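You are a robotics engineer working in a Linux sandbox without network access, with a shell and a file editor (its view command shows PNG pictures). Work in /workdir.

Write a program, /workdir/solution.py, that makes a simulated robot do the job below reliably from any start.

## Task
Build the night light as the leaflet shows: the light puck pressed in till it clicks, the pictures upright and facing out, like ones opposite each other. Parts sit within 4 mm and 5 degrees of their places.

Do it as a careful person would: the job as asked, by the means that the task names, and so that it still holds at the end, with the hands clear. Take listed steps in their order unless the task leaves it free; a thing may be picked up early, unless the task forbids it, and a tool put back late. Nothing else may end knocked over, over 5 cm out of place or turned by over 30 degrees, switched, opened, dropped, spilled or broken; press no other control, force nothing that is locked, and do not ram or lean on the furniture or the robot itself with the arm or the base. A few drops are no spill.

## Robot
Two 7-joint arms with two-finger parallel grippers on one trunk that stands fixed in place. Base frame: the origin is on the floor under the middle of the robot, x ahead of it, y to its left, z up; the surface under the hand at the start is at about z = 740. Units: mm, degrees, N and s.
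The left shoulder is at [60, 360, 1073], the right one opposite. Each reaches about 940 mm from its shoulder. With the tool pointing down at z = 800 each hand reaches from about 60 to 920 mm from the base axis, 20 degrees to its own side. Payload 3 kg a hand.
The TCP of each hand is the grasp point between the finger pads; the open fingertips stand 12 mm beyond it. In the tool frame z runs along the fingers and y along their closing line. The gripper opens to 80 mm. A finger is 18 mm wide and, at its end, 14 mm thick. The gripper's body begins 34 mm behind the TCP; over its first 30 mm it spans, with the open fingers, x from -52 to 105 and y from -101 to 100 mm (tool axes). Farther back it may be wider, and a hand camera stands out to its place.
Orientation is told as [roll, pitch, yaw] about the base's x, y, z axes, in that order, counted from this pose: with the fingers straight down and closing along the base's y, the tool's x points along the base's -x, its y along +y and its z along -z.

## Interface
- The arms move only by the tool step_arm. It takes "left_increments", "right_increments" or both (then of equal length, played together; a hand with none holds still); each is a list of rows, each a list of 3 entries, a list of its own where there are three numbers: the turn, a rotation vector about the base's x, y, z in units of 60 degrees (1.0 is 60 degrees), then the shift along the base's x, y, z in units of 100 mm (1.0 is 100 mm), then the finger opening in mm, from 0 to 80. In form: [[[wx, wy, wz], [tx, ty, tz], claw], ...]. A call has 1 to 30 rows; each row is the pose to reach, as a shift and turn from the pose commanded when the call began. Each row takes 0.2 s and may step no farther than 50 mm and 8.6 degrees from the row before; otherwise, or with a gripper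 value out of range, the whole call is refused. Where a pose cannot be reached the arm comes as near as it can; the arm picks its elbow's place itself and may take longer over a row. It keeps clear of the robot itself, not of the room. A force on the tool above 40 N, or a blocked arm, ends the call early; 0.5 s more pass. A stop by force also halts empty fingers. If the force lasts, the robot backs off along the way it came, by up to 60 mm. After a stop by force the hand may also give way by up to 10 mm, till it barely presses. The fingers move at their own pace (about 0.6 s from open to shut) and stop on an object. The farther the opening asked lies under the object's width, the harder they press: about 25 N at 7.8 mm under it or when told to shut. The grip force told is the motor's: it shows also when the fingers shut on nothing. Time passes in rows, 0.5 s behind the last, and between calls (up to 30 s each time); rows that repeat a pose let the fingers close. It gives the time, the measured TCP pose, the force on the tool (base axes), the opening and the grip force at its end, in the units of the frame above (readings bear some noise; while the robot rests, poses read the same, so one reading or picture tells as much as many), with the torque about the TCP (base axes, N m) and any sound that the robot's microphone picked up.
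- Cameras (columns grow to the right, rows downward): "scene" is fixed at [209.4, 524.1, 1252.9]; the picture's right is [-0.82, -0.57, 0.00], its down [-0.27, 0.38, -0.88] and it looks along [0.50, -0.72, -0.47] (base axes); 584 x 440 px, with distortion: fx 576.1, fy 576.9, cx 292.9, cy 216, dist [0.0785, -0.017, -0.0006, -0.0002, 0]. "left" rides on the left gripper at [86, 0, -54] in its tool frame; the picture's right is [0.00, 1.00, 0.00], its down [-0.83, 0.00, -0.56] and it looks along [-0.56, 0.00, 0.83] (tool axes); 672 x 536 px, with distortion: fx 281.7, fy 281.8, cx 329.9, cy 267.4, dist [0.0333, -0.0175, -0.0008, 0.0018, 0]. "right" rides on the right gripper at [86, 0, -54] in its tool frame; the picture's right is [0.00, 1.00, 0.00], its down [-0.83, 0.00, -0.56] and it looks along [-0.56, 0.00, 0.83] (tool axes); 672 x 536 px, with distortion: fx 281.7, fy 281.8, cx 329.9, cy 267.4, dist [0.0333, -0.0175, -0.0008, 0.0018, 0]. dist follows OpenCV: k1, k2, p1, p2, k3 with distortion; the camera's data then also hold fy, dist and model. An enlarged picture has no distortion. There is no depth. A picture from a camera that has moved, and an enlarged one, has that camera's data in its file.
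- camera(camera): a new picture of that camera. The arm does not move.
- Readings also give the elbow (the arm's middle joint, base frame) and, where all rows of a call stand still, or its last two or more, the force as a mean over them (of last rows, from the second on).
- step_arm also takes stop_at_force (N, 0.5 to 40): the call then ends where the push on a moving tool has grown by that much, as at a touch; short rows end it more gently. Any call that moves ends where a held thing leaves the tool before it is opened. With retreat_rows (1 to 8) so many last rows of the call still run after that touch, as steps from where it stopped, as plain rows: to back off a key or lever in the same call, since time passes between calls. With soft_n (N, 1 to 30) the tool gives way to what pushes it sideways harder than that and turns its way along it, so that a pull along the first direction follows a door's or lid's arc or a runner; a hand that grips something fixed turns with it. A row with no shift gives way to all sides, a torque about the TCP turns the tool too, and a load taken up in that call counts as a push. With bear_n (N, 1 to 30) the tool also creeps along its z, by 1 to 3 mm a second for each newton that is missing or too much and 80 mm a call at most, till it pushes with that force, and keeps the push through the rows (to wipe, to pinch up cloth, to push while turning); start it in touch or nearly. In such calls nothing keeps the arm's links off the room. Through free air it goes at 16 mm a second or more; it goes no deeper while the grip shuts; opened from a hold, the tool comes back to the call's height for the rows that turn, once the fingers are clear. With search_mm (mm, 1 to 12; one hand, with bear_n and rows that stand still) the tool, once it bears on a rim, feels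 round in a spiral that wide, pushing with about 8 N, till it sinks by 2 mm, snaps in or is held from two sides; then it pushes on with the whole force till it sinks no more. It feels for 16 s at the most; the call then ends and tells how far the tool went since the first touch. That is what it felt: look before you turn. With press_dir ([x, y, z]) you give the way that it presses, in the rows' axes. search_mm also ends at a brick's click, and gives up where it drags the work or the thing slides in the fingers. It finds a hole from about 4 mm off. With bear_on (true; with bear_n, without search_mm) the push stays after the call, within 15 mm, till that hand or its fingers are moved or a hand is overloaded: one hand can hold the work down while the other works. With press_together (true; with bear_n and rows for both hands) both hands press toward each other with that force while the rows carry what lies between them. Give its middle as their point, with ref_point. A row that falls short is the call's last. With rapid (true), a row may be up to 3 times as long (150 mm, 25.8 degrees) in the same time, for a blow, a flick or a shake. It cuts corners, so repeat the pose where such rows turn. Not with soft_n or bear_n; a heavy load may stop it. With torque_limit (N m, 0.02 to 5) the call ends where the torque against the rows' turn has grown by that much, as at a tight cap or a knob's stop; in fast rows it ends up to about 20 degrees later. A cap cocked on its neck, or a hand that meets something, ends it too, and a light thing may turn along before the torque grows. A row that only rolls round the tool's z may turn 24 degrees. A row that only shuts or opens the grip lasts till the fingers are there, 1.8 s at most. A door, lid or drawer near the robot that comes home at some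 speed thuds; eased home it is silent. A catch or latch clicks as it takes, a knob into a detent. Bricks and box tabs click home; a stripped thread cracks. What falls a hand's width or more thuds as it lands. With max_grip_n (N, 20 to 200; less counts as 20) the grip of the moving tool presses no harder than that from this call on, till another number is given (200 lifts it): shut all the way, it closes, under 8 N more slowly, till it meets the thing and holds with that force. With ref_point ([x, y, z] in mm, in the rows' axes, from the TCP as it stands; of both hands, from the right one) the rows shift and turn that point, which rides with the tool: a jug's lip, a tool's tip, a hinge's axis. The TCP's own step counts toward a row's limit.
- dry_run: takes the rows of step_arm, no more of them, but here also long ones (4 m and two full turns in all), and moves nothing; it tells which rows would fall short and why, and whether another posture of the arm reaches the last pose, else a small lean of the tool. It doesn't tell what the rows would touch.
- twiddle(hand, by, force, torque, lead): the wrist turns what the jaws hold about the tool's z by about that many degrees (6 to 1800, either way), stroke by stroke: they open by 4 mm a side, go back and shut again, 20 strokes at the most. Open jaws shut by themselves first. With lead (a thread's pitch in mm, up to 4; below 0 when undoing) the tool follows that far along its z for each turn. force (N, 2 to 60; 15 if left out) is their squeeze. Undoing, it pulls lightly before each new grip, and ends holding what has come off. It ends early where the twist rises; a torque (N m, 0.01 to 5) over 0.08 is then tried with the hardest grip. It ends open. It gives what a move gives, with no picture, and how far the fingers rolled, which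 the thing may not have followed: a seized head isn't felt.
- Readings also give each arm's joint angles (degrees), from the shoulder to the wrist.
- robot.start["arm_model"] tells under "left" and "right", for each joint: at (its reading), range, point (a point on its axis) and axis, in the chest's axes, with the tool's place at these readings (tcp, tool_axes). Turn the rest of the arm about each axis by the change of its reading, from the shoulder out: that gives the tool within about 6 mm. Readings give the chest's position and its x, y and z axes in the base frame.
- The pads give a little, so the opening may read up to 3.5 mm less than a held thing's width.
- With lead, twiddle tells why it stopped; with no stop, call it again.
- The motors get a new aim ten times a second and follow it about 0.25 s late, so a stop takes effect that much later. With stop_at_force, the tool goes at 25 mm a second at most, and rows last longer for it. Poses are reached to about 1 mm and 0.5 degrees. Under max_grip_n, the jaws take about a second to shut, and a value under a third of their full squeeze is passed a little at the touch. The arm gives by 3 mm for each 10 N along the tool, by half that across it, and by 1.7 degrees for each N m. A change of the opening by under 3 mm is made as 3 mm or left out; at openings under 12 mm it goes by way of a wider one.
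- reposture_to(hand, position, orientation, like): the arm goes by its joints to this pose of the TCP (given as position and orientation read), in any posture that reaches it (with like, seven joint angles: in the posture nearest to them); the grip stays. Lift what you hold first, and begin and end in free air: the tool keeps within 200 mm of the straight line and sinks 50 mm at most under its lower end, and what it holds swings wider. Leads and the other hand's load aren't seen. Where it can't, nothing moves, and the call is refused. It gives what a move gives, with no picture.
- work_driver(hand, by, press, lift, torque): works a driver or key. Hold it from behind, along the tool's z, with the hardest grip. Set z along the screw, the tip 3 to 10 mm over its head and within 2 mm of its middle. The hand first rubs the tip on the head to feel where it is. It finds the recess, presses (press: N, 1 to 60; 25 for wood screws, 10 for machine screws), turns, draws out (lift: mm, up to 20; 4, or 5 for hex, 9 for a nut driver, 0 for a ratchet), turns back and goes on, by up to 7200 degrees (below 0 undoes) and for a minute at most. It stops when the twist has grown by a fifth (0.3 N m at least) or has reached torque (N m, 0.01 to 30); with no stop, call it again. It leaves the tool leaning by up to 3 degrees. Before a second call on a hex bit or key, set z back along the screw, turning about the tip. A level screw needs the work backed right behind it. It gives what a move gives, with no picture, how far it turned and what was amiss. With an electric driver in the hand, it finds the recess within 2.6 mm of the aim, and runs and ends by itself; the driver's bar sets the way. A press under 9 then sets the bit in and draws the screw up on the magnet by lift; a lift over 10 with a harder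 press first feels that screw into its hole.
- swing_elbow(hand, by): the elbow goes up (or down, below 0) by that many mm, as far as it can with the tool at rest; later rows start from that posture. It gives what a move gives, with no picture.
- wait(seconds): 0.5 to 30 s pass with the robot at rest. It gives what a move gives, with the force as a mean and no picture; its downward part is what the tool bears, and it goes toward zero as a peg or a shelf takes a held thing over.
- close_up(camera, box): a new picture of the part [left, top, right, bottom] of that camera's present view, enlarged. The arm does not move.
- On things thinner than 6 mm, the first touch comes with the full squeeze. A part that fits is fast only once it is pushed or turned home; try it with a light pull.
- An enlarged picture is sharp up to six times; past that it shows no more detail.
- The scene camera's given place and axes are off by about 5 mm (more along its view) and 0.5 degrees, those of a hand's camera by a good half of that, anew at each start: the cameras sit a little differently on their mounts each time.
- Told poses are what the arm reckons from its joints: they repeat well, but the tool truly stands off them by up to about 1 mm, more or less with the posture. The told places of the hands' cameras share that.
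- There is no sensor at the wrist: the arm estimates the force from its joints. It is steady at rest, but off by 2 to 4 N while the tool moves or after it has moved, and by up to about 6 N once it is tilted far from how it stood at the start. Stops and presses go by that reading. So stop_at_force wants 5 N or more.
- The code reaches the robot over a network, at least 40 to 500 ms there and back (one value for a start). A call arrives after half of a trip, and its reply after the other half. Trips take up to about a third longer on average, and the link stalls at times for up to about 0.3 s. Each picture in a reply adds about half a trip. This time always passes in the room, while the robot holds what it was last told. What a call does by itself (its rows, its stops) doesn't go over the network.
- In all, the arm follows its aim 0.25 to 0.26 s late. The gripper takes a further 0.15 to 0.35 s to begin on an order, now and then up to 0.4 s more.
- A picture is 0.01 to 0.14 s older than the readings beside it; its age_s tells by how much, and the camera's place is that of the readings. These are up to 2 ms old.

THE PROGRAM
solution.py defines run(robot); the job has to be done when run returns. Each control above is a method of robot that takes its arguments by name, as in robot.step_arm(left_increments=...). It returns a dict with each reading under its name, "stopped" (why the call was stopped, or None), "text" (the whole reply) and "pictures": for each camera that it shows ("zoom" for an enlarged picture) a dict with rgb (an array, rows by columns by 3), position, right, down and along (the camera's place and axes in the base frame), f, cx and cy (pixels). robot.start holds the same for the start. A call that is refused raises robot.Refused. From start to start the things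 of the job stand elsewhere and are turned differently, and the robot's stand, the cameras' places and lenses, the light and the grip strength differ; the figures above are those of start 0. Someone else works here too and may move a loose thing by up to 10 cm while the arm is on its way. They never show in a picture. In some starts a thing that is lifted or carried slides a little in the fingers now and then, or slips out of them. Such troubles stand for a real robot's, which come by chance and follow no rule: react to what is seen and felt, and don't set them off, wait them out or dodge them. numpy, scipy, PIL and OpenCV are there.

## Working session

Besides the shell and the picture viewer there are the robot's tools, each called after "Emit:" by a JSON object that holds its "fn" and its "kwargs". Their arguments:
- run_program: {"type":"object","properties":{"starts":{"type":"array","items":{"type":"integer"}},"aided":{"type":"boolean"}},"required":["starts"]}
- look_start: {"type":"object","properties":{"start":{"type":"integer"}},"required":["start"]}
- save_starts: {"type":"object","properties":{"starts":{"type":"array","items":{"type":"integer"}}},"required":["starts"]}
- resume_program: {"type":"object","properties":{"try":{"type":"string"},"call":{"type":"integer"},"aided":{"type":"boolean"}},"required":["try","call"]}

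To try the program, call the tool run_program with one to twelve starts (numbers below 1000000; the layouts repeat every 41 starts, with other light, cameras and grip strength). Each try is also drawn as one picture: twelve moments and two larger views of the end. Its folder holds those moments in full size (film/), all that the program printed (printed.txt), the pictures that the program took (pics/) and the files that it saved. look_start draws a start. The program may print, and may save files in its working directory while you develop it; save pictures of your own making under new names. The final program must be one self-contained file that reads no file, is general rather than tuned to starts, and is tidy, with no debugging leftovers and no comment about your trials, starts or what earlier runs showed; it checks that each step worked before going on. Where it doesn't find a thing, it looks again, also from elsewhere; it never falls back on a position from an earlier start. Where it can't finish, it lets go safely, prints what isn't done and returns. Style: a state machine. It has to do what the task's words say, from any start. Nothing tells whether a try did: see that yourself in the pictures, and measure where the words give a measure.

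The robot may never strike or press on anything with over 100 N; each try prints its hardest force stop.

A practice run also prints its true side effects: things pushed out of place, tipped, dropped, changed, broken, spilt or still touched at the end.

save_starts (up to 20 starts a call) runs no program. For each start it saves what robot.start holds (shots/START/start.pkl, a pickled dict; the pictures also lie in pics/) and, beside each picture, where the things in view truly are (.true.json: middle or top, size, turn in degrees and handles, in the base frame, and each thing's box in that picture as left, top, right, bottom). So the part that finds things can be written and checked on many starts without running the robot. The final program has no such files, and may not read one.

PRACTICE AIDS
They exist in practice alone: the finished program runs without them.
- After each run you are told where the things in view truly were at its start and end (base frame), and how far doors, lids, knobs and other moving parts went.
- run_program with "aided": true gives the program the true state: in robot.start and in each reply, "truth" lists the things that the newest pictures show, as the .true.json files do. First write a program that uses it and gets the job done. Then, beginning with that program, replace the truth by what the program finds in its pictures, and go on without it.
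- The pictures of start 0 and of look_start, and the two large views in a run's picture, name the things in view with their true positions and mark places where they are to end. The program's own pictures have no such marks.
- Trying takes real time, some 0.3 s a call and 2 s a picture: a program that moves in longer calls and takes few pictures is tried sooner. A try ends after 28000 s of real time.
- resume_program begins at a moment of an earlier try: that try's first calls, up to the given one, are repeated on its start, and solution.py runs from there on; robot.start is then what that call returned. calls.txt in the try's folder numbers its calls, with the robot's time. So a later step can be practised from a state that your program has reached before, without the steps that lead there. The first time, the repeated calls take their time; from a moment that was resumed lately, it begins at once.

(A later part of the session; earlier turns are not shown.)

```bash
cd /workdir && cat src/30_vision.py src/40_finding.py
```

```text
# ---------------------------------------------------------------------------
# Pictures and the fitting of shapes to them
# ---------------------------------------------------------------------------

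def ramp(values, low, high):
    return np.clip((values - low) / (high - low), 0, 1)


def likeness(colour, rgb):
    """From 0 to 1: how much white-balanced pixels (1 is the table's brightness) have this colour."""
    red, green, blue = np.moveaxis(rgb + 0.03, -1, 0)
    r, b, light = np.log(red / green), np.log(blue / green), rgb.mean(axis=-1)
    if colour == "brown":
        return ramp(r, 0.06, 0.13) * ramp(r + 0.7 * b, 0.0, 0.06) * ramp(b, 0.04, 0.0) * ramp(light, 0.1, 0.2)
    if colour == "beige":
        return ramp(-b, 0.03, 0.07) * ramp(r + 0.7 * b, 0.07, 0.02) * ramp(r, -0.03, 0.0) * ramp(b, -0.8, -0.6)
    if colour == "yellow":
        return ramp(-b, 0.45, 0.7) * ramp(r, -0.05, 0.02) * ramp(r + 0.45 * b, 0.1, 0.0)
    if colour == "white":
        return ramp(b, -0.11, -0.05) * ramp(light, 0.5, 0.8)
    if colour == "green":
        return ramp(-r, 0.06, 0.16) * ramp(-b, 0.02, 0.1)
    if colour == "pink":
        return ramp(r, 0.06, 0.14) * ramp(b, 0.0, 0.05)
    if colour == "blue":
        return ramp(-r, 0.06, 0.16) * ramp(b, 0.02, 0.08)
    if colour == "pastel":
        return np.maximum(likeness("pink", rgb), likeness("blue", rgb))
    if colour == "grey":
        return ramp(np.hypot(r, b), 0.22, 0.14)
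    if colour == "black":
        return ramp(light, 0.62, 0.42) * ramp(np.abs(r), 0.35, 0.25)
    return np.ones(rgb.shape[:-1])


class View:
    """A picture with its camera's pose. Screens are (shape, frame, margin) of what may hide other things."""

    def __init__(self, picture, frame, white=1.0, hands=()):
        self.rgb = picture["rgb"].astype(np.float32) / np.float32(white)
        self.frame = frame
        self.focal = np.array([picture["f"], picture.get("fy", picture["f"])])
        self.centre = np.array([picture["cx"], picture["cy"]])
        self.distortion = np.array(picture.get("dist", np.zeros(5)), float)
        self.hands = list(hands)

    def project(self, points):
        local = place(inverse(self.frame), points)
        flat = local[..., :2] / np.maximum(local[..., 2:], 1.0)
        k1, k2, p1, p2, k3 = self.distortion
        x, y = flat[..., 0], flat[..., 1]
        rr = np.minimum(x * x + y * y, 2.6)
        radial = 1 + rr * (k1 + rr * (k2 + rr * k3))
        bent = np.stack([x * radial + 2 * p1 * x * y + p2 * (rr + 2 * x * x),
                         y * radial + 2 * p2 * x * y + p1 * (rr + 2 * y * y)], axis=-1)
        return bent * self.focal + self.centre

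    def contains(self, pixels, border=3):
        size = np.array(self.rgb.shape[1::-1])
        return ((pixels > border) & (pixels < size - 1 - border)).all(axis=-1)

    def sample(self, pixels):
        pixels = pixels.astype(np.float32)
        return cv2.remap(self.rgb, pixels[..., 0], pixels[..., 1], cv2.INTER_LINEAR, borderMode=cv2.BORDER_REPLICATE)

    def sees(self, points, screens=()):
        seen = self.contains(self.project(points))
        for shape, frame, margin in (*self.hands, *screens):
            into = inverse(frame)
            seen[seen] = ~shape.hides(place(into, self.frame[:3, 3]), place(into, points[seen]), margin)
        return seen


class Edges:
    """The edges of a shape that one view shows, and how strongly the picture changes across each."""

    def __init__(self, view, shape, frame, reach, screens=()):
        eye = view.frame[:3, 3]
        to_eye = place(inverse(frame), eye) - shape.points
        first, second = (shape.first * to_eye).sum(axis=1) > 0, (shape.second * to_eye).sum(axis=1) > 0
        keep = np.flatnonzero((first != second) | (first & second & shape.sharp))
        keep = keep[view.sees(place(frame, shape.points[keep]), [(shape, frame, -0.05), *screens])]
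        self.index = keep
        self.count = len(keep)
        if not self.count:
            return
        self.outline = (first != second)[keep]
        self.points = place(frame, shape.points[keep])
        pixels = view.project(self.points)
        slope = np.stack([view.project(self.points + 0.1 * axis) - pixels for axis in np.eye(3)], axis=-1) / 0.1
        along = np.einsum("nij,nj->ni", slope, shape.along[keep] @ frame[:3, :3].T)
        self.scale = float(np.median(view.focal[0] / ((self.points - eye) @ view.frame[:3, 2])))
        self.weight = np.minimum(np.linalg.norm(along, axis=1) / self.scale, 1.0)
        along = unit(along)
        across = along[:, ::-1] * (1, -1)
        outward = np.einsum("nij,nj->ni", slope, (shape.first + shape.second)[keep] @ frame[:3, :3].T)
        across *= np.where((across * outward).sum(axis=1) < 0, -1, 1)[:, None]
        self.gradient = np.einsum("ni,nij->nj", across, slope)

        self.steps = np.arange(-int(reach * self.scale) - 5, int(reach * self.scale) + 6)
        line = pixels[:, None] + self.steps[:, None] * across[:, None]
        colours = np.mean([view.sample(line + k * along[:, None]) for k in (-2, -1, 0, 1, 2)], axis=0)
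        self.change = np.linalg.norm(ndimage.gaussian_filter1d(colours, 1.0, axis=1, order=1), axis=2)
        self.response = np.tanh(self.change / (0.012 + 0.04 * colours.mean(axis=2))) ** 2
        if shape.colour:
            like = np.pad(likeness(shape.colour, colours), ((0, 0), (3, 3)), mode="edge")
            leaving = like[:, :-6] * (1 - like[:, 6:])
            self.response *= np.where(self.outline[:, None], 0.4 + 0.6 * leaving, 0.5)
        self.pixels, self.across = pixels, across

    def motion(self, frame):
        """Pixels that each edge moves across itself per mm and per degree, along and about the frame's axes."""
        turning = np.radians(np.cross(self.points - frame[:3, 3], self.gradient))
        return np.hstack([self.gradient @ frame[:3, :3], turning @ frame[:3, :3]])

    def votes(self, offsets, blur):
        response = ndimage.gaussian_filter1d(self.response, max(blur * self.scale, 0.5), axis=1)
        columns = np.clip(np.rint(offsets).astype(int) - self.steps[0], 0, len(self.steps) - 1)
        return self.weight @ np.take_along_axis(response, columns, axis=1)

    def nearest(self, spread):
        """For each edge the offset, in pixels, of the likeliest edge of the picture, and its strength."""
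        change = self.change
        peak = (change[:, 1:-1] >= change[:, :-2]) & (change[:, 1:-1] > change[:, 2:])
        closeness = np.exp(-0.5 * (self.steps[1:-1] / max(spread * self.scale, 1.2)) ** 2)
        merit = peak * self.response[:, 1:-1] * change[:, 1:-1] ** 0.3 * closeness
        rows, best = np.arange(self.count), merit.argmax(axis=1) + 1
        before, top, after = (change[rows, best + k] for k in (-1, 0, 1))
        offset = self.steps[best] + 0.5 * (before - after) / np.minimum(before - 2 * top + after, -1e-9)
        return offset, self.response[rows, best] * (merit.max(axis=1) > 1e-3)


def edges_in(views, shape, frame, reach, screens):
    found = [Edges(view, shape, frame, reach, screens) for view in views]
    return [edges for edges in found if edges.count > 8]


def search(views, shape, frame, spans, pivot=np.eye(4), screens=(), steps=17):
    """The best pose on a grid; spans are its half widths along and about the axes of the pivot, set in the shape."""
    spans = np.array(spans, float)
    axes = frame @ pivot
    grid = np.array(list(itertools.product(*[np.linspace(-s, s, steps) if s else [0.0] for s in spans])))
    radius = np.linalg.norm(shape.corners - pivot[:3, 3], axis=1).max()
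    reach = np.linalg.norm(spans[:3]) + radius * math.radians(np.linalg.norm(spans[3:]))
    total = np.zeros(len(grid))
    for edges in edges_in(views, shape, frame, reach, screens):
        total += edges.votes(edges.motion(axes) @ grid.T, spans[:3].max() / steps)
    best = grid[total.argmax()] if total.any() else np.zeros(6)
    return axes @ pose(best[:3], best[3:]) @ inverse(pivot)


def refine(views, shape, frame, doubt, pivot=np.eye(4), screens=(), spreads=(1.0, 0.6, 0.4, 0.3)):
    """Least squares on the edges. The doubt tells how far the pose may be off, along and about the pivot's axes.

    Returns the pose and its support: the share of its edges that the pictures confirm.
    """
    stiffness = 1 / np.maximum(doubt, 1e-4) ** 2
    moved, support = np.zeros(6), 0.0
    for spread in spreads:
        axes = frame @ pivot
        found = edges_in(views, shape, frame, 3 * spread, screens)
        if not found:
            return frame, 0.0
        rows = np.vstack([edges.motion(axes) for edges in found])
        offsets, strengths = np.hstack([edges.nearest(spread) for edges in found])
        lengths = np.concatenate([edges.weight for edges in found])
        slack = np.concatenate([np.full(edges.count, max(0.8 * spread * edges.scale, 0.8)) for edges in found])
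        step = np.zeros(6)
        for _ in range(8):
            misfit = (offsets - rows @ step) / slack
            trust = np.minimum(2 * strengths, 1) * lengths / (1 + misfit ** 2) ** 2 / slack ** 2
            step = np.linalg.solve(rows.T * trust @ rows + np.diag(stiffness), rows.T * trust @ offsets - stiffness * moved)
        moved += step
        frame = axes @ pose(step[:3], step[3:]) @ inverse(pivot)
        support = float(lengths @ ((strengths > 0.12) & (np.abs(misfit) < 2)) / lengths.sum())
    return frame, support


def fit(views, shape, frame, spans, doubt, pivot=np.eye(4), screens=()):
    return refine(views, shape, search(views, shape, frame, spans, pivot, screens), doubt, pivot, screens)
# ---------------------------------------------------------------------------
# Finding things on a chart: the table seen from straight above
# ---------------------------------------------------------------------------

def table_white(picture):
    """The colour of the grey table, which fills most of a picture taken from above."""
    rgb = picture["rgb"][60:330:3, ::3].reshape(-1, 3) + 1.0
    tints = np.log(rgb[:, [0, 2]] / rgb[:, 1:2])
    usable = (rgb.mean(axis=1) > 50) & (rgb.max(axis=1) < 230)
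    tint = np.array([0.0, -0.06])
    for width in (0.15, 0.08, 0.05, 0.04):
        gaps = np.where(usable, np.linalg.norm(tints - tint, axis=1), 9.0)
        chosen = gaps <= max(width, np.percentile(gaps, 2))
        tint = np.median(tints[chosen], axis=0)
    return np.median(rgb[chosen, 1]) * np.exp([tint[0], 0.0, tint[1]])


class Chart:
    """How much the views show of one colour on a level plane: from -1 to 1, and 0 where it is unseen."""

    STEP = 2.5
    X, Y = np.meshgrid(np.arange(300, 1100, STEP), np.arange(-700, 600, STEP), indexing="ij")

    def __init__(self, views, height, colour):
        points = np.stack([self.X, self.Y, np.full(self.X.shape, TABLE_Z + height)], axis=-1)
        total, weights = np.zeros(self.X.shape), np.full(self.X.shape, 1e-6)
        for view in views:
            steepness = unit(view.frame[:3, 3] - points)[..., 2]
            weight = view.sees(points.reshape(-1, 3)).reshape(self.X.shape) * steepness ** 8
            rgb = cv2.GaussianBlur(view.sample(view.project(points)), (3, 3), 0.6)
            total += weight * (2 * likeness(colour, rgb) - 1)
            weights += weight
        self.values = (total / weights).astype(np.float32)

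    def best(self, half, band, yaws=(0,), allowed=True):
        """Where an outline (a rectangle's half sides, or a radius) has the colour just inside and not just outside."""
        size = int((np.linalg.norm(half) + band) / self.STEP) + 1
        x, y = np.mgrid[-size:size + 1, -size:size + 1] * self.STEP
        found = []
        for yaw in yaws:
            local = place(upright((0, 0, 0), -yaw), np.stack([x, y, 0 * x], axis=-1))[..., :2]
            out = (np.abs(local) - half).max(axis=-1) if np.ndim(half) else np.hypot(x, y) - half
            inside, outside = (out < 0) & (out > -band), (out > 0) & (out < band)
            kernel = 0.5 * (inside / inside.sum() - outside / outside.sum())
            scores = np.where(allowed, cv2.filter2D(self.values, -1, kernel, borderType=cv2.BORDER_CONSTANT), -1)
            cell = scores.argmax()
            found.append((float(scores.flat[cell]), self.X.flat[cell], self.Y.flat[cell], yaw))
        score, x, y, yaw = max(found)
        return upright((x, y, TABLE_Z), yaw), score

    @classmethod
    def within(cls, frame, half_x, half_y):
        local = place(inverse(frame), np.stack([cls.X, cls.Y, 0 * cls.X], axis=-1))
        return (np.abs(local[..., 0]) < half_x) & (np.abs(local[..., 1]) < half_y)
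```

```bash
cd /workdir && cat src/50_hand.py dev/trace.py build.py
```

```text
# ---------------------------------------------------------------------------
# One arm with its gripper and camera
# ---------------------------------------------------------------------------

class Trouble(Exception):
    """A step did not go as it should."""


class Slipped(Trouble):
    """The held part has left the fingers."""


class Hand:
    ROW_TURN, ROWS_PER_CALL = 7.5, 20
    FLANGE, WRIST_OFFSET, ARM_LENGTH = 207.0, 88.0, 719.0

    def __init__(self, robot, side):
        self.robot, self.side = robot, side
        self.sign = 1 if side == "left" else -1
        self.shoulder = np.array([60.0, 360.0 * self.sign, 1073.0])
        self.roll_range = robot.start["arm_model"][side]["range"][6]
        self.read(robot.start)
        self.claw = 80.0
        self.load = None
        picture = robot.start["pictures"][side]
        told = pose(picture["position"])
        told[:3, :3] = Rotation.from_matrix(np.column_stack([picture[k] for k in ("right", "down", "along")])).as_matrix()
        self.mount = inverse(self.tool) @ told
        self.lens = View(picture, self.mount)
        self.white = np.ones(3)

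    def read(self, reply):
        turn = Rotation.from_euler("xyz", reply[self.side + "_orientation"], degrees=True)
        self.tool = pose(reply[self.side + "_position"], turn.as_rotvec(degrees=True)) @ FINGERS_DOWN
        self.opening = reply[self.side + "_opening"]
        self.force = np.array(reply[self.side + "_force"])
        self.sound = reply.get("heard") or ""

    def shapes(self, tool=None, opening=None):
        tool = self.tool if tool is None else tool
        return [(gripper_shape(round(self.opening if opening is None else opening)), tool), (CAMERA_AND_WRIST, tool)]

    def unwrapped_yaw(self, tool):
        middle = self.sign * np.mean(self.roll_range) + bearing(tool[:3, 3] - self.shoulder)
        return middle + wrap(tool_yaw(tool) - middle)

    def reaches(self, tool, spare=10.0):
        """Whether the arm is long enough for the pose, and its last joint turns far enough."""
        x, y, z = place(inverse(tool), self.shoulder)
        stretch = math.hypot(math.hypot(x, y) - self.WRIST_OFFSET, z + self.FLANGE)
        roll = self.sign * (self.unwrapped_yaw(tool) - bearing(tool[:3, 3] - self.shoulder))
        return stretch < self.ARM_LENGTH - spare and self.roll_range[0] + 8 < roll < self.roll_range[1] - 8

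    def path(self, goal, pace):
        """Poses on the straight line to the goal, turning the way that the last joint allows."""
        first, last = self.unwrapped_yaw(self.tool), self.unwrapped_yaw(goal)
        start = self.tool @ np.eye(4)
        start[:3, :3] = (pose(turn=(0, 0, last - first)) @ self.tool)[:3, :3]
        turning = math.hypot(last - first, angle(start, goal)) + 0.2 * min(abs(last - first), angle(start, goal))
        count = math.ceil(max(distance(start, goal) / pace, turning / self.ROW_TURN, 1))
        poses = []
        for share in np.arange(1, count + 1) / count:
            frame = between(start, goal, share)
            frame[:3, :3] = pose(turn=(0, 0, (first - last) * (1 - share)))[:3, :3] @ frame[:3, :3]
            poses.append(frame)
        return poses

    def send(self, poses, **options):
        rows = [[(turn_between(self.tool, frame) / 60).tolist(), ((frame - self.tool)[:3, 3] / 100).tolist(), self.claw]
                for frame in poses]
        reply = self.robot.step_arm(**{self.side + "_increments": rows}, **options)
        self.read(reply)
        if self.load is not None and self.opening < self.load - max(1.5, 0.25 * self.load):
            self.load = None
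            raise Slipped(f"the {self.side} hand lost its part")
        return reply["stopped"]

    def try_move(self, goal, pace=40.0, **options):
        """Goes straight to the goal; returns False where something stopped the hand."""
        for _ in range(12):
            poses = self.path(goal, pace)
            if self.send(poses[:self.ROWS_PER_CALL], **options):
                return False
            if len(poses) <= self.ROWS_PER_CALL:
                return True
        return False

    def move(self, goal, pace=40.0):
        if not self.try_move(goal, pace):
            raise Trouble(f"the {self.side} hand was stopped on its way")
        if distance(self.tool, goal) > 15 or angle(self.tool, goal) > 6:
            raise Trouble(f"the {self.side} hand fell short")

    def settle(self, goal, pace=40.0):
        """Moves, then takes out what the arm's readings say is left."""
        self.move(goal, pace)
        for _ in range(3):
            if distance(self.tool, goal) < 0.8 and angle(self.tool, goal) < 0.5:
                break
            self.send([goal, goal])

    def feel(self, goal, force, pace):
        """Moves until the push has grown by this force; returns whether it got all the way."""
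        return self.try_move(goal, pace, stop_at_force=force)

    def rise_to(self, height, pace=40.0):
        if self.tool[2, 3] < height - 2:
            self.move(shifted(self.tool, (0, 0, height - self.tool[2, 3])), pace)

    def open(self, claw):
        self.load, self.claw = None, float(claw)
        if abs(self.opening - claw) > 1.5:
            self.send([self.tool] * 3)

    def grip(self, force):
        self.claw = 0.0
        self.send([self.tool] * 5, max_grip_n=force)

    def calibrate(self):
        """Takes the white from the table and the camera's true place from the finger pads that it sees."""
        picture = self.robot.camera(camera=self.side)["pictures"][self.side]
        self.white = table_white(picture)
        view = View(picture, self.mount, self.white)
        pads, along_view = finger_pads(self.opening), self.mount.copy()
        frame = search([view], pads, np.eye(4), (7, 7, 12, 0, 0, 0), along_view, steps=21)
        frame, support = refine([view], pads, frame, (5, 5, 5, 0, 0, 1), along_view)
        if support > 0.6:
            self.mount = self.lens.frame = inverse(frame) @ self.mount
        return support > 0.6

    def look(self, points=None, others=()):
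        """A view from the hand's camera, enlarged to these points if any are given."""
        if points is None:
            picture = self.robot.camera(camera=self.side)["pictures"][self.side]
        else:
            size = np.array(self.lens.rgb.shape[1::-1], float)
            pixels = np.clip(self.lens.project(place(inverse(self.tool), points)), 0, size)
            low, high = pixels.min(axis=0), pixels.max(axis=0)
            half = size / 2 * np.clip(((high - low) / size).max(), 1 / 6, 1)
            middle = np.clip((low + high) / 2, half, size - half)
            window = [int(value) for value in (*(middle - half), *(middle + half))]
            picture = self.robot.close_up(camera=self.side, box=window)["pictures"]["zoom"]
        hands = [(gripper_shape(round(self.opening)), self.tool, 0.4)] + [(*solid, 3.0) for solid in others]
        return View(picture, self.tool @ self.mount, self.white, hands)
# ---- development only ----
import pickle as _pk, time as _tm, traceback as _tb
np.set_printoptions(precision=2, suppress=True, linewidth=220)
import builtins as _bi
_OUT=[];_SUM=[]
def print(*a):
    line=' '.join(str(x) for x in a); _OUT.append(line)
    if _CTX.get('draw'): _bi.print(line)
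    elif not line.startswith((' ','==')) or ('!!' in line and 'snap' not in line): _bi.print(line[:330] if 'Traceback' not in line else line[-600:])
_LOG=[]; _CTX={'n':0,'truth':None,'job':None,'ims':[]}
class _Rec:
    def __init__(s,robot): s._r=robot; s.start=robot.start; s.Refused=robot.Refused
    def __getattr__(s,name):
        def call(**kw):
            r=getattr(s._r,name)(**kw); _CTX['n']+=1
            slim={k:v for k,v in r.items() if k!='pictures'}
            slim['pictures']={k:{a:b for a,b in p.items() if a!='rgb'} for k,p in (r.get('pictures') or {}).items()}
            _LOG.append((name,kw,slim))
            if r.get('truth'): _CTX['truth']=r['truth']
            if name not in('camera','close_up'):
                side='left' if 'left_increments' in kw or kw.get('hand')=='left' else 'right'
                opts={k:v for k,v in kw.items() if 'incr' not in k}
                tag='!!' if (r.get('stopped') and 'as much as was asked' not in r['stopped']) or r.get('heard') else '  '
                print(f"  {tag}[{_CTX['n']}] {side[0]}",np.array(r.get(side+'_position',0)),np.array(r.get(side+'_orientation',0)),'F',np.array(r.get(side+'_force',0)),'o',r.get(side+'_opening'),r.get(side+'_grasp_force'),opts or '',(r.get('stopped') or '')[:150],r.get('heard') or '', 'q',np.round(r.get(side+'_joint angles',[0])).astype(int))
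            return r
        return call
_NAMES={id(v):k for k,v in list(globals().items()) if isinstance(v,Shape)}
_refine=refine
def refine(views,shape,frame,doubt,pivot=np.eye(4),screens=(),**kw):
    f,s=_refine(views,shape,frame,doubt,pivot,screens,**kw)
    f0=_CTX.pop('f0',frame)
    print(f"    fit[{_CTX['n']}] {_NAMES.get(id(shape),'pads')} at {f[:3,3]} yaw {yaw_of(f):.1f} lean {turn_between(upright((0,0,0),yaw_of(f)),f)[:2]} moved {(f-f0)[:3,3]} {turn_between(f0,f)} support {s:.2f}")
    if _CTX.get('draw'):
        for k,v in enumerate(views):
            im=np.clip(v.rgb*130,0,255).astype(np.uint8); e=Edges(v,shape,f,1,screens)
            if e.count:
                for p in np.rint(e.pixels).astype(int): im[p[1],p[0]:p[0]+2]=(255,0,0); im[p[1]+1,p[0]:p[0]+2]=(0,255,0)
            cv2.putText(im,f"{_CTX['n']} {_NAMES.get(id(shape))} {s:.2f}",(4,20),0,.7,(255,255,0),2)
            cv2.imwrite(f"{_CTX['draw']}/fit{_CTX['n']:03d}_{len(_CTX['ims'])%10}.jpg",im[...,::-1]); _CTX['ims'].append(0)
    return f,s
_search=search
def search(views,shape,frame,*a,**kw):
    _CTX.setdefault('f0',frame); return _search(views,shape,frame,*a,**kw)
def _wrap(name):
    m=getattr(Job,name)
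    def w(self,*a):
        _CTX['job']=self
        print(f"== {name} {self.part.name if self.part else ''} [{_CTX['n']}] cpu {_tm.process_time()-_CTX['t0']:.0f}")
        out=m(self,*a)
        if name=='insert' : print('   short',self.hand.tool[2,3]-(self.seat@inverse(self.hold))[2,3])
        return out
    setattr(Job,name,w)
for _s in State:
    if hasattr(Job,_s.name.lower()): _wrap(_s.name.lower())
_run=run
def run(robot):
    _CTX['t0']=_tm.process_time()
    try: _run(_Rec(robot))
    except Exception: print(_tb.format_exc())
    finally:
        st={k:v for k,v in robot.start.items() if k!='pictures'}; st['pictures']={k:{a:b for a,b in p.items() if a!='rgb'} for k,p in robot.start['pictures'].items()}
        if not _CTX.get('draw'):
            _pk.dump((st,_LOG),open('log.pkl','wb')); open('trace.txt','w').write('\n'.join(_OUT)+'\n')
import glob,sys
text='\n\n'.join(open(f).read().strip('\n')+'\n' for f in sorted(glob.glob('/workdir/src/*.py')))
if len(sys.argv)>1:
    for extra in sys.argv[1:]: text+='\n\n'+open(f'/workdir/dev/{extra}.py').read()
open('/workdir/solution.py','w').write(text)
```

```bash
cd /workdir && cat src/60_job.py
```

```text
# ---------------------------------------------------------------------------
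# The parts
# ---------------------------------------------------------------------------

@dataclasses.dataclass(frozen=True)
class Kind:
    shape: Shape
    side: str           # the hand that fits it
    period: float       # turning it by this much about its z changes nothing; 0 for a round part
    grip_yaws: range    # ways to turn the hand for a grip
    grip_height: float  # of the TCP above its foot
    claw: float         # opening on the way to it
    width: float        # opening while it is held
    squeeze: float
    entry: float        # how far above its seat it first meets its mate


PUCK_KIND = Kind(PUCK, "left", 0, range(0, 360, 15), 31.5, 32, 12.5, 40, RECESS_DEPTH)
DIFFUSER_KIND = Kind(DIFFUSER, "left", 0, range(0, 360, 15), 32, 46, 28.5, 25, 16)
POST_KIND = Kind(POST, "left", 90, range(0, 360, 90), 77, 30, 16, 40, TENON_LENGTH)
PANEL_KIND = Kind(PANEL, "right", 360, range(90, 360, 180), 75, 22, 3, 40, POST_LENGTH)
ROOF_KIND = Kind(ROOF, "right", 90, range(0, 360, 90), 45, 40, 20.7, 60, 6)

# Seats, in the frame of the base.
PUCK_SEAT = upright((0, 0, BASE_TOP - RECESS_DEPTH))
DIFFUSER_SEAT = shifted(PUCK_SEAT, (0, 0, PUCK_TOP))
POST_SEATS = [upright((i * HOLE_OFFSET, j * HOLE_OFFSET, BASE_TOP)) for i, j in ((1, -1), (1, 1), (-1, -1), (-1, 1))]
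PANEL_SEATS = [upright((0, 0, 0), yaw) @ upright((HOLE_OFFSET, 0, BASE_TOP), 180) for yaw in (0, -90, 180, 90)]
ROOF_SEAT = upright((0, 0, BASE_TOP + POST_LENGTH - 6))


@dataclasses.dataclass(eq=False)
class Thing:
    name: str
    shape: Shape
    frame: np.ndarray


@dataclasses.dataclass(eq=False)
class Part(Thing):
    kind: Kind
    seat: np.ndarray
    fitted: bool = False


def lifted(frame, height):
    return shifted(frame, (0, 0, height))


def outline(shape, frame, margin):
    """Corners of a box round the shape."""
    return place(frame, box(*zip(shape.corners.min(axis=0) - margin, shape.corners.max(axis=0) + margin)))


def gap_between(one, one_frame, other, other_frame):
    into = inverse(other_frame) @ one_frame
    return min(other.gap(place(into, one.skin)), one.gap(place(inverse(into), other.skin)))


# ---------------------------------------------------------------------------
# The job
# ---------------------------------------------------------------------------

class State(enum.Enum):
    SURVEY = enum.auto()
    MAKE_ROOM = enum.auto()
    NEXT_PART = enum.auto()
    LOCATE = enum.auto()
    SEEK = enum.auto()
    GRASP = enum.auto()
    CARRY = enum.auto()
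    ALIGN = enum.auto()
    INSERT = enum.auto()
    PRESS = enum.auto()
    CHECK = enum.auto()
    FINISH = enum.auto()
    DONE = enum.auto()


class Job:
    SURVEY_SPOTS = (((660, 130, 15), (660, -230, 15)), ((700, 200, 0), (700, -130, 0)), ((560, 260, 10), (560, -360, 10)))

    def __init__(self, robot):
        self.left, self.right = Hand(robot, "left"), Hand(robot, "right")
        self.base, self.trays, self.parts = None, [], []
        self.table_edge = None
        self.part = self.grasp_pose = self.hold = self.seat = None
        self.visits = {}

    def run(self):
        state = State.SURVEY
        while state is not State.DONE:
            key = (state, self.part)
            self.visits[key] = self.visits.get(key, 0) + 1
            if self.visits[key] > 6:
                state = State.FINISH
            try:
                state = getattr(self, state.name.lower())()
            except Slipped as trouble:
                print(trouble)
                state = State.FINISH
            except Trouble as trouble:
                print(trouble)
                state = State.FINISH

    # What is where

    @property
    def hand(self):
        return self.left if self.part.kind.side == "left" else self.right

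    def other(self, hand):
        return self.right if hand is self.left else self.left

    def things(self, *but):
        return [thing for thing in (self.base, *self.trays, *self.parts) if thing not in but]

    def screens(self, *but):
        return [(thing.shape, thing.frame, -0.3) for thing in self.things(*but)]

    def set_base(self, frame):
        """The base is at this pose, and with it all that is fitted to it."""
        for part in self.parts:
            if part.fitted:
                part.frame = frame @ inverse(self.base.frame) @ part.frame
        self.base.frame = frame

    def clearance(self, solids, *but):
        """The least gap between these (shape, frame) pairs and the table or anything on it."""
        least = 30.0
        for shape, frame in solids:
            least = min(least, place(frame, shape.corners)[:, 2].min() - TABLE_Z + 5)
            for thing in self.things(*but):
                if distance(frame, thing.frame) < 300:
                    least = min(least, gap_between(shape, frame, thing.shape, thing.frame))
        return least

    def roomiest(self, hand, options, opening, *but):
        """The first of the tool poses that leaves the hand room on its way down, or else the one with the most."""
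        best, most = None, 1.0
        for tool in options:
            if hand.reaches(tool, 3) and hand.reaches(lifted(tool, 100), 1):
                room = self.clearance([solid for rise in (0, 25, 50) for solid in hand.shapes(lifted(tool, rise), opening)], *but)
                if room > 5:
                    return tool
                if room > most:
                    best, most = tool, room
        if best is None:
            raise Trouble(f"the {hand.side} hand has no way to get at its work")
        return best

    def look(self, hand, points=None):
        return hand.look(points, self.other(hand).shapes())

    # Getting about

    def cruise_height(self, hand, *tools):
        """The height of the TCP at which the hand and its load pass over everything."""
        carried = (self.part,) if hand.load else ()
        top = max(place(thing.frame, thing.shape.corners)[:, 2].max() for thing in self.things(*carried))
        corners = np.vstack([shape.corners for shape, _ in hand.shapes()] + [place(self.hold, p.shape.corners) for p in carried])
        return top + 18 - min((corners @ tool[2, :3]).min() for tool in tools)

    def travel(self, hand, goal):
        height = max(self.cruise_height(hand, hand.tool, goal), min(hand.tool[2, 3], goal[2, 3]))
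        hand.rise_to(height)
        if goal[2, 3] < height:
            hand.move(lifted(goal, height - goal[2, 3]))
        hand.settle(goal)

    def park(self, hand):
        spot = tool_pose((420, 400 * hand.sign, 1060))
        if distance(hand.tool, spot) > 20:
            self.travel(hand, spot)

    def watch(self):
        """The left hand goes to watch the lamp across its corner while the right hand works on it."""
        side = np.clip(135 + wrap(yaw_of(self.base.frame), 90), 105, 165)
        tool = tool_pose((0, 0, 0), side - 180, -33)
        camera = tool @ self.left.mount
        spot = shifted(tool, place(self.base.frame, (0, 0, 115)) - 340 * camera[:3, 2] - camera[:3, 3])
        if distance(self.left.tool, spot) > 20:
            self.left.open(80)
            self.travel(self.left, spot)

    # States

    def survey(self):
        views = []
        for spots in self.SURVEY_SPOTS:
            for hand, (x, y, pitch) in zip((self.left, self.right), spots):
                hand.open(80)
                hand.move(tool_pose((x, y, 1070), 0, pitch))
            if all([hand.calibrate() for hand in (self.left, self.right)]):
                views += [self.look(hand) for hand in (self.left, self.right)]
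                if self.take_stock(views):
                    return State.MAKE_ROOM
        raise Trouble("the parts were not all found")

    def take_stock(self, views):
        tray_yaws, square_yaws = np.arange(-60, 61, 2), np.arange(-45, 45, 2)
        beige, beige_score = Chart(views, TRAY_RIM, "beige").best((100, 95), 10, tray_yaws)
        green, green_score = Chart(views, TRAY_RIM, "green").best((100, 120), 10, tray_yaws)
        in_beige, in_green = Chart.within(beige, 90, 85), Chart.within(green, 120, 140)
        brown = Chart(views, BASE_TOP, "brown")
        base, base_score = brown.best((56, 56), 12, square_yaws, ~in_green)
        roof, roof_score = brown.best((56, 56), 12, square_yaws, in_green)
        puck, puck_score = Chart(views, TRAY_FLOOR + PUCK_TOP, "white").best(20, 10, allowed=in_beige)
        diffuser, diffuser_score = Chart(views, 32, "yellow").best(16, 12, allowed=in_beige)
        if min(beige_score, green_score, base_score - 0.1, roof_score, puck_score, diffuser_score) < 0.45:
            return False
        self.base = Thing("base", BASE, base)
        self.trays = [Thing("beige tray", BEIGE_TRAY, beige), Thing("green tray", GREEN_TRAY, green)]
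        self.parts = [Part("puck", PUCK, lifted(puck, TRAY_FLOOR), PUCK_KIND, PUCK_SEAT),
                      Part("diffuser", DIFFUSER, lifted(diffuser, TRAY_FLOOR), DIFFUSER_KIND, DIFFUSER_SEAT)]
        self.parts += [Part("post", POST, beige @ slot, POST_KIND, seat) for slot, seat in zip(POST_SLOTS, POST_SEATS)]
        self.parts += [Part("panel", PANEL, green @ slot, PANEL_KIND, seat) for slot, seat in zip(PANEL_SLOTS, PANEL_SEATS)]
        self.parts += [Part("roof", ROOF, lifted(roof, TRAY_FLOOR), ROOF_KIND, ROOF_SEAT)]
        table = Chart(views, 0, "grey").values[:, np.abs(Chart.Y[0] - base[1, 3]) < 100].mean(axis=1)
        self.table_edge = Chart.X[np.argmax(ndimage.minimum_filter1d(table, 9, origin=-4) > 0.8), 0]
        return True

    def grips(self, part, frame=None):
        """Tool poses that grip the part, the handiest first."""
        kind, frame = part.kind, part.frame if frame is None else frame
        tools = [(abs(pitch) * 20 + abs(wrap(yaw_of(frame) + yaw - (60 if kind.side == "right" else -20))),
                  frame @ tool_pose((0, 0, kind.grip_height + abs(pitch) / 14), yaw, pitch))
                 for yaw in kind.grip_yaws for pitch in ((0,) if kind.period else (0, -14, 14, -26, 26))]
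        return [tool for _, tool in sorted(tools, key=lambda option: option[0])]

    def placings(self, part, hold, base):
        """Tool poses that put the part, held like this, in its seat, the handiest first."""
        tools = [base @ part.seat @ upright((0, 0, 0), yaw) @ inverse(hold) for yaw in np.arange(0, 360, part.kind.period or 15)]
        return sorted(tools, key=lambda tool: abs(wrap(tool_yaw(tool) - (60 if part.kind.side == "right" else -20))))

    def workable(self, base, spare):
        """Whether the hands could bring each remaining part to its seat, with the base at this pose."""
        for part in self.parts:
            hand = self.left if part.kind.side == "left" else self.right
            if part.kind.period and not part.fitted and not any(
                    hand.reaches(lifted(tool, 120), spare) for grip in self.grips(part) if hand.reaches(grip, 0)
                    for tool in self.placings(part, inverse(grip) @ part.frame, base)):
                return False
        return True

    def make_room(self):
        """Slides the base, as little as will do, to where both hands can work all round it."""
        if self.workable(self.base.frame, 8):
            return State.NEXT_PART
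        hand = min((self.left, self.right), key=lambda each: np.linalg.norm(each.shoulder - self.base.frame[:3, 3]))
        self.park(self.other(hand))
        spot, pinch = self.plan_slide(hand)
        hand.open(50)
        for _ in range(4):
            self.travel(hand, lifted(self.base.frame @ pinch, 80))
            before = self.base.frame
            if not self.find_base(hand, 10):
                return State.SURVEY
            if distance(before, self.base.frame) < 12:
                break
        tool = self.base.frame @ pinch
        hand.settle(lifted(tool, 15))
        if hand.feel(tool, 8, 4):
            hand.grip(25)
            if abs(hand.opening - 35) < 3:
                hand.feel(spot @ pinch, 15, 5)
                self.set_base(upright((*(hand.tool @ inverse(pinch))[:2, 3], TABLE_Z), yaw_of(hand.tool @ inverse(pinch))))
            hand.open(50)
        hand.move(lifted(hand.tool, 80))
        return State.MAKE_ROOM if self.find_base(hand, 6) else State.SURVEY

    def plan_slide(self, hand):
        start = self.base.frame
        pinches = [upright((0, 0, 0), side) @ tool_pose((0, 37, 27.5 + abs(pitch) / 10), flip, pitch)
                   for pitch in (0, 25, -15) for side in range(0, 360, 90) for flip in (0, 180)]
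        pinches = [pinch for pinch in pinches if hand.reaches(lifted(start @ pinch, 80), 5)]
        moves = itertools.product(range(-300, 21, 10), range(-150, 151, 10), range(-24, 25, 6))
        for x, y, turn in sorted(moves, key=lambda move: math.hypot(move[0], move[1]) + 1.5 * abs(move[2])):
            spot = shifted(start, (x, y, 0)) @ upright((0, 0, 0), turn)
            if place(spot, BASE.corners)[:, 0].min() < self.table_edge + 30 or not self.workable(spot, 16):
                continue
            way = [between(start, spot, share) for share in np.linspace(0, 1, 6)]
            room = [min(gap_between(BASE, frame, tray.shape, tray.frame) for tray in self.trays) for frame in way]
            if room[-1] < 15 or min(room) < min(8, room[0] - 1):
                continue
            for pinch in pinches:
                if hand.reaches(spot @ pinch) and all(
                        self.clearance(hand.shapes(frame @ pinch, 50), self.base) > 10 for frame in way):
                    return spot, pinch
        raise Trouble("there is no spot for the base that both hands reach")

    def find_base(self, hand, span):
        view = self.look(hand, outline(BASE, self.base.frame, span + 4))
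        frame, support = fit([view], BASE, self.base.frame, (span, span, 0, 0, 0, 2 + span / 4), (2, 2, 0.5, 0, 0, 2),
                             screens=self.screens(self.base))
        if support > 0.55:
            self.set_base(frame)
        return support > 0.55

    def next_part(self):
        self.part = next((part for part in self.parts if not part.fitted), None)
        if self.part is None:
            return State.FINISH
        if self.hand is self.left:
            self.park(self.right)
        else:
            self.watch()
        return State.LOCATE

    def choose_grip(self):
        part, hand = self.part, self.hand
        options = [grip for grip in self.grips(part) if any(
            hand.reaches(lifted(tool, 120), 2) for tool in self.placings(part, inverse(grip) @ part.frame, self.base.frame))]
        return self.roomiest(hand, options, part.kind.claw, part)

    def sight(self, part, span):
        """Looks for the part round where it is believed to stand; returns its pose, or None."""
        view = self.look(self.hand, outline(part.shape, part.frame, span + 3))
        turn = 3 if part.kind.period else 0
        frame, support = fit([view], part.shape, part.frame, (span, span, 0, 0, 0, turn), (3, 3, 0.2, 0, 0, turn),
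                             screens=self.screens(part))
        return frame if support > 0.55 else None

    def locate(self):
        part, hand = self.part, self.hand
        grip = self.choose_grip()
        hand.open(80)
        self.travel(hand, lifted(grip, 60))
        frame = self.sight(part, 10)
        if frame is None:
            return State.SEEK
        self.grasp_pose = frame @ inverse(part.frame) @ grip
        part.frame = frame
        return State.GRASP

    def seek(self):
        part, hand = self.part, self.hand
        self.travel(hand, tool_pose((*(part.frame[:2, 3] + (30, 0)), 1020), 0, 15))
        views = [self.look(hand)]
        near = Chart.within(part.frame, 130, 130)
        if part.kind is PUCK_KIND:
            frame, score = Chart(views, TRAY_FLOOR + PUCK_TOP, "white").best(20, 10, allowed=near)
        elif part.kind is DIFFUSER_KIND:
            frame, score = Chart(views, 32, "yellow").best(16, 12, allowed=near)
        else:
            raise Trouble(f"the {part.name} was not found")
        part.frame = lifted(frame, TRAY_FLOOR)
        return State.LOCATE

    def grasp(self):
        part, hand, kind = self.part, self.hand, self.part.kind
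        hand.open(kind.claw)
        hand.settle(lifted(self.grasp_pose, 14 + part.shape.corners[:, 2].max() - kind.grip_height + 4))
        frame = self.sight(part, 2)
        if frame is None or distance(frame, part.frame) > 4 or not hand.feel(self.grasp_pose, 8, 5):
            hand.move(lifted(self.grasp_pose, 60))
            return State.LOCATE
        hand.settle(self.grasp_pose)
        hand.grip(kind.squeeze)
        if abs(hand.opening - kind.width) > 2.2:
            hand.open(kind.claw)
            hand.move(lifted(self.grasp_pose, 60))
            return State.LOCATE
        hand.load = hand.opening
        self.hold = inverse(self.grasp_pose) @ part.frame
        hand.move(lifted(self.grasp_pose, 24), 8)
        return State.CARRY

    def carry(self):
        part, hand = self.part, self.hand
        tool = self.roomiest(hand, self.placings(part, self.hold, self.base.frame), part.kind.claw, part, self.base,
                             *[each for each in self.parts if each.fitted and each.kind in (PUCK_KIND, DIFFUSER_KIND)])
        self.travel(hand, lifted(tool, part.kind.entry + 22))
        return State.ALIGN

    def measure(self):
        """Finds the seat and the held part in the same pictures, so that the arm's own errors cancel."""
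        part, hand = self.part, self.hand
        part.frame = hand.tool @ self.hold
        if hand is self.left:
            if not self.find_base(hand, 5):
                raise Trouble("the base was not seen")
            seat = self.base.frame @ part.seat
            views = [self.look(hand, outline(part.shape, part.frame, 5))]
        else:
            posts = [each for each in self.parts if each.kind is POST_KIND]
            mate, mate_frame = (GATE, self.base.frame @ part.seat) if part.kind is PANEL_KIND else (
                CORNER_POSTS, lifted(self.base.frame, BASE_TOP))
            points = np.vstack([outline(mate, mate_frame, 6), outline(part.shape, part.frame, 6)])
            views = [self.look(hand, points), self.look(self.left, points)]
            screens = self.screens(*posts)
            seen, support = fit(views[:1], mate, mate_frame, (4, 4, 0, 0, 0, 2), (2, 2, 0.5, 0, 0, 2), screens=screens)
            watched, second = fit(views[1:], mate, seen, (5, 5, 3, 0, 0, 0), (2, 2, 2, 0, 0, 0.3), screens=screens)
            if min(support, second) < 0.45:
                raise Trouble("the posts were not seen")
            views[1].frame = seen @ inverse(watched) @ views[1].frame
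            seat = seen @ inverse(mate_frame) @ self.base.frame @ part.seat
        turn = 2 if part.kind.period else 0
        frame, support = part.frame, 0.0
        for tilt, span in ((0, 4), (0, 12), (7, 12), (-7, 12), (14, 12), (-14, 12)):
            if support < 0.8:
                guess = hand.tool @ pose(turn=(0, tilt, 0)) @ self.hold
                found = fit(views, part.shape, guess, (span, 0, span, 0, 4, 0), (3, 1, 3, 0.5, 3, turn),
                            inverse(self.hold), self.screens(part))
                frame, support = max((frame, support), found, key=lambda each: each[1])
        if support < 0.5:
            raise Trouble(f"the {part.name} was not seen in the fingers")
        part.frame, self.hold = frame, inverse(hand.tool) @ frame
        turn = wrap(yaw_of(frame) - yaw_of(seat))
        self.seat = seat @ upright((0, 0, 0), turn - wrap(turn, part.kind.period) if part.kind.period else turn)

    def align(self):
        part, hand = self.part, self.hand
        for step in range(5):
            self.measure()
            miss = (inverse(self.seat) @ part.frame)[:3, 3] - (0, 0, part.kind.entry + 5)
            hand.settle(lifted(self.seat, part.kind.entry + 5) @ inverse(self.hold), 8)
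            if np.linalg.norm(miss) < 1.5:
                return State.INSERT
        raise Trouble(f"the {part.name} would not line up")

    def insert(self):
        part, hand = self.part, self.hand
        tool = self.seat @ inverse(self.hold)
        entered = hand.feel(lifted(tool, max(part.kind.entry - 5, 1)), 8, 1.5)
        if entered and part.kind.entry > 10:
            entered = hand.feel(lifted(tool, 3), 10, 4)
        if entered:
            hand.feel(lifted(tool, -4), 8, 1.0)
        short = hand.tool[2, 3] - tool[2, 3]
        if short > (5 if part.kind is PUCK_KIND else 2):
            hand.move(lifted(tool, part.kind.entry + 8), 8)
            return State.ALIGN
        hand.open(part.kind.width + 8)
        part.frame = self.seat
        return State.PRESS if part.kind is PUCK_KIND else State.CHECK

    def press(self):
        hand = self.hand
        hand.move(lifted(hand.tool, 8), 8)
        tool = tool_pose(place(self.seat, (0, 0, PUCK_TOP + 12)), tool_yaw(hand.tool))
        hand.settle(lifted(tool, 8))
        hand.feel(lifted(tool, -9), 30, 1.0)
        return State.CHECK

    def check(self):
        part, hand = self.part, self.hand
        hand.move(lifted(hand.tool, 25), 10)
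        hand.open(80)
        hand.move(lifted(hand.tool, 35))
        if not self.find_base(hand, 4):
            raise Trouble("the base was not seen")
        seat = self.base.frame @ inverse(self.base.frame) @ part.frame
        view = self.look(hand, outline(part.shape, seat, 6))
        frame, support = fit([view], part.shape, seat, (3, 3, 3, 0, 0, 0), (2, 2, 2, 1, 1, 2 if part.kind.period else 0),
                             screens=self.screens(part))
        part.fitted = True
        return State.NEXT_PART

    def finish(self):
        for hand in (self.left, self.right):
            hand.open(80)
            hand.rise_to(1040)
        for hand in (self.left, self.right):
            hand.move(tool_pose((420, 400 * hand.sign, 1060)))
        missing = [part.name for part in self.parts if not part.fitted]
        print("Not done: " + ", ".join(missing) if missing else "The night light is built.")
        return State.DONE


def run(robot):
    Job(robot).run()
```

```bash
cd /workdir && for d in runs/011_start*; do echo "#### $d"; grep -n '!!' $d/trace.txt | cut -c1-260; grep '^==' $d/trace.txt | awk '{printf "%s:%s ", $2,$3}'; echo; done
```

```text
#### runs/011_start0
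survey:[0] make_room:[6] make_room:[20] next_part:[20] locate:puck grasp:puck carry:puck align:puck insert:puck press:puck check:puck next_part:puck locate:diffuser grasp:diffuser carry:diffuser align:diffuser insert:diffuser check:diffuser next_part:diffuser locate:post grasp:post carry:post align:post insert:post check:post next_part:post locate:post grasp:post carry:post align:post insert:post check:post next_part:post locate:post grasp:post carry:post align:post insert:post check:post next_part:post locate:post grasp:post carry:post align:post insert:post check:post next_part:post locate:panel grasp:panel carry:panel align:panel insert:panel check:panel next_part:panel locate:panel grasp:panel carry:panel align:panel insert:panel check:panel next_part:panel locate:panel grasp:panel carry:panel align:panel insert:panel check:panel next_part:panel locate:panel grasp:panel locate:panel grasp:panel carry:panel align:panel insert:panel check:panel next_part:panel locate:roof grasp:roof carry:roof align:roof insert:roof align:roof insert:roof check:roof next_part:roof finish:[403] 
#### runs/011_start1
survey:[0] make_room:[6] make_room:[20] next_part:[20] locate:puck grasp:puck carry:puck align:puck insert:puck press:puck check:puck next_part:puck locate:diffuser grasp:diffuser carry:diffuser align:diffuser insert:diffuser check:diffuser next_part:diffuser locate:post grasp:post carry:post align:post insert:post check:post next_part:post locate:post grasp:post carry:post align:post insert:post check:post next_part:post locate:post grasp:post carry:post align:post insert:post check:post next_part:post locate:post grasp:post carry:post align:post insert:post check:post next_part:post locate:panel grasp:panel carry:panel align:panel insert:panel check:panel next_part:panel locate:panel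 grasp:panel carry:panel align:panel insert:panel check:panel next_part:panel locate:panel grasp:panel carry:panel align:panel insert:panel check:panel next_part:panel locate:panel grasp:panel carry:panel align:panel insert:panel check:panel next_part:panel locate:roof grasp:roof carry:roof align:roof insert:roof check:roof next_part:roof finish:[367] 
#### runs/011_start2
58:  !![49] l [619.3  20.6 784.4] [  0.1   0.  -12.8] F [-0.4  0.   0.4] o 20.6 0.1 {'stop_at_force': 30} stopped in row 18 (left hand): the force on the tool changed by as much as was asked; the commanded pose now lies on the row's line, as far along as t sna
survey:[0] make_room:[6] make_room:[19] next_part:[19] locate:puck grasp:puck carry:puck align:puck insert:puck press:puck check:puck next_part:puck locate:diffuser grasp:diffuser carry:diffuser align:diffuser insert:diffuser check:diffuser next_part:diffuser locate:post grasp:post carry:post align:post insert:post check:post next_part:post locate:post grasp:post carry:post align:post insert:post check:post next_part:post locate:post grasp:post carry:post align:post insert:post check:post next_part:post locate:post grasp:post carry:post align:post insert:post check:post next_part:post locate:panel grasp:panel carry:panel align:panel insert:panel check:panel next_part:panel locate:panel grasp:panel carry:panel align:panel insert:panel check:panel next_part:panel locate:panel grasp:panel carry:panel align:panel insert:panel check:panel next_part:panel locate:panel grasp:panel carry:panel align:panel insert:panel check:panel next_part:panel locate:roof grasp:roof carry:roof align:roof insert:roof check:roof next_part:roof finish:[366] 
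#### runs/011_start3
63:  !![54] l [682.9  25.4 784.8] [  0.    0.  -32.7] F [-5.7  3.9 18.7] o 20.8 0.0 {'stop_at_force': 30}  snap q [ 20  51  10  86 -11  44   2]
survey:[0] make_room:[6] make_room:[21] next_part:[21] locate:puck grasp:puck carry:puck align:puck insert:puck press:puck check:puck next_part:puck locate:diffuser grasp:diffuser carry:diffuser align:diffuser insert:diffuser check:diffuser next_part:diffuser locate:post grasp:post carry:post align:post insert:post check:post next_part:post locate:post grasp:post carry:post align:post insert:post check:post next_part:post locate:post grasp:post carry:post align:post insert:post check:post next_part:post locate:post grasp:post carry:post align:post insert:post check:post next_part:post locate:panel grasp:panel carry:panel align:panel insert:panel check:panel next_part:panel locate:panel grasp:panel carry:panel align:panel insert:panel check:panel next_part:panel locate:panel grasp:panel carry:panel align:panel insert:panel check:panel next_part:panel locate:panel grasp:panel carry:panel align:panel insert:panel check:panel next_part:panel locate:roof grasp:roof carry:roof align:roof insert:roof check:roof next_part:roof finish:[384] 
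#### runs/011_start4
survey:[0] make_room:[6] make_room:[21] next_part:[21] locate:puck grasp:puck carry:puck align:puck insert:puck press:puck check:puck next_part:puck locate:diffuser grasp:diffuser carry:diffuser align:diffuser insert:diffuser check:diffuser next_part:diffuser locate:post grasp:post carry:post align:post insert:post check:post next_part:post locate:post grasp:post carry:post align:post insert:post check:post next_part:post locate:post grasp:post carry:post align:post insert:post check:post next_part:post locate:post grasp:post carry:post align:post insert:post check:post next_part:post locate:panel grasp:panel carry:panel align:panel insert:panel check:panel next_part:panel locate:panel grasp:panel carry:panel align:panel insert:panel check:panel next_part:panel locate:panel grasp:panel carry:panel align:panel insert:panel check:panel next_part:panel locate:panel grasp:panel carry:panel align:panel insert:panel check:panel next_part:panel locate:roof grasp:roof carry:roof align:roof insert:roof check:roof next_part:roof finish:[385] 
#### runs/011_start5
survey:[0] make_room:[6] next_part:[6] locate:puck grasp:puck carry:puck align:puck insert:puck press:puck check:puck next_part:puck locate:diffuser grasp:diffuser carry:diffuser align:diffuser insert:diffuser check:diffuser next_part:diffuser locate:post grasp:post carry:post align:post insert:post check:post next_part:post locate:post grasp:post carry:post align:post insert:post check:post next_part:post locate:post grasp:post carry:post align:post insert:post check:post next_part:post locate:post grasp:post carry:post align:post insert:post check:post next_part:post locate:panel grasp:panel carry:panel align:panel insert:panel check:panel next_part:panel locate:panel grasp:panel carry:panel align:panel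 insert:panel check:panel next_part:panel locate:panel grasp:panel locate:panel grasp:panel carry:panel align:panel insert:panel check:panel next_part:panel locate:panel grasp:panel carry:panel align:panel insert:panel check:panel next_part:panel locate:roof grasp:roof carry:roof align:roof insert:roof check:roof next_part:roof finish:[372] 
#### runs/011_start7
60:  !![51] l [684.  -18.8 784.7] [ -0.1  -0.2 -19.1] F [-5.1  2.7 18.9] o 21.0 0.1 {'stop_at_force': 30}  snap q [26 54  6 79 -7 47 16]
survey:[0] make_room:[6] make_room:[22] next_part:[22] locate:puck grasp:puck carry:puck align:puck insert:puck press:puck check:puck next_part:puck locate:diffuser grasp:diffuser carry:diffuser align:diffuser insert:diffuser check:diffuser next_part:diffuser locate:post grasp:post carry:post align:post insert:post check:post next_part:post locate:post grasp:post carry:post align:post insert:post check:post next_part:post locate:post grasp:post carry:post align:post insert:post check:post next_part:post locate:post grasp:post carry:post align:post insert:post check:post next_part:post locate:panel grasp:panel carry:panel align:panel insert:panel check:panel next_part:panel locate:panel grasp:panel carry:panel align:panel insert:panel check:panel next_part:panel locate:panel grasp:panel carry:panel align:panel insert:panel check:panel next_part:panel locate:panel grasp:panel carry:panel align:panel insert:panel check:panel next_part:panel locate:roof grasp:roof carry:roof align:roof insert:roof check:roof next_part:roof finish:[371] 
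#### runs/011_start8
survey:[0] make_room:[6] make_room:[23] next_part:[23] locate:puck grasp:puck carry:puck align:puck insert:puck press:puck check:puck next_part:puck locate:diffuser grasp:diffuser carry:diffuser align:diffuser insert:diffuser check:diffuser next_part:diffuser locate:post grasp:post carry:post align:post insert:post check:post next_part:post locate:post grasp:post carry:post align:post insert:post check:post next_part:post locate:post grasp:post carry:post align:post insert:post check:post next_part:post locate:post grasp:post carry:post align:post insert:post check:post next_part:post locate:panel grasp:panel carry:panel align:panel insert:panel check:panel next_part:panel locate:panel grasp:panel carry:panel align:panel insert:panel check:panel next_part:panel locate:panel grasp:panel carry:panel align:panel insert:panel check:panel next_part:panel locate:panel grasp:panel carry:panel align:panel insert:panel check:panel next_part:panel locate:roof grasp:roof carry:roof align:roof insert:roof check:roof next_part:roof finish:[377] 
```

```bash
cd /workdir && ls runs/011_start1 runs/011_start1/film && cat runs/011_start1/printed.txt | head -50
```

```text
runs/011_start1:
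calls.txt
film
film.png
log.pkl
pics
printed.txt
solution.py
trace.txt

runs/011_start1/film:
00_0s.png
01_26s.png
02_58s.png
03_84s.png
04_108s.png
05_136s.png
06_181s.png
07_228s.png
08_283s.png
09_355s.png
10_464s.png
11_552s.png
The night light is built.
```

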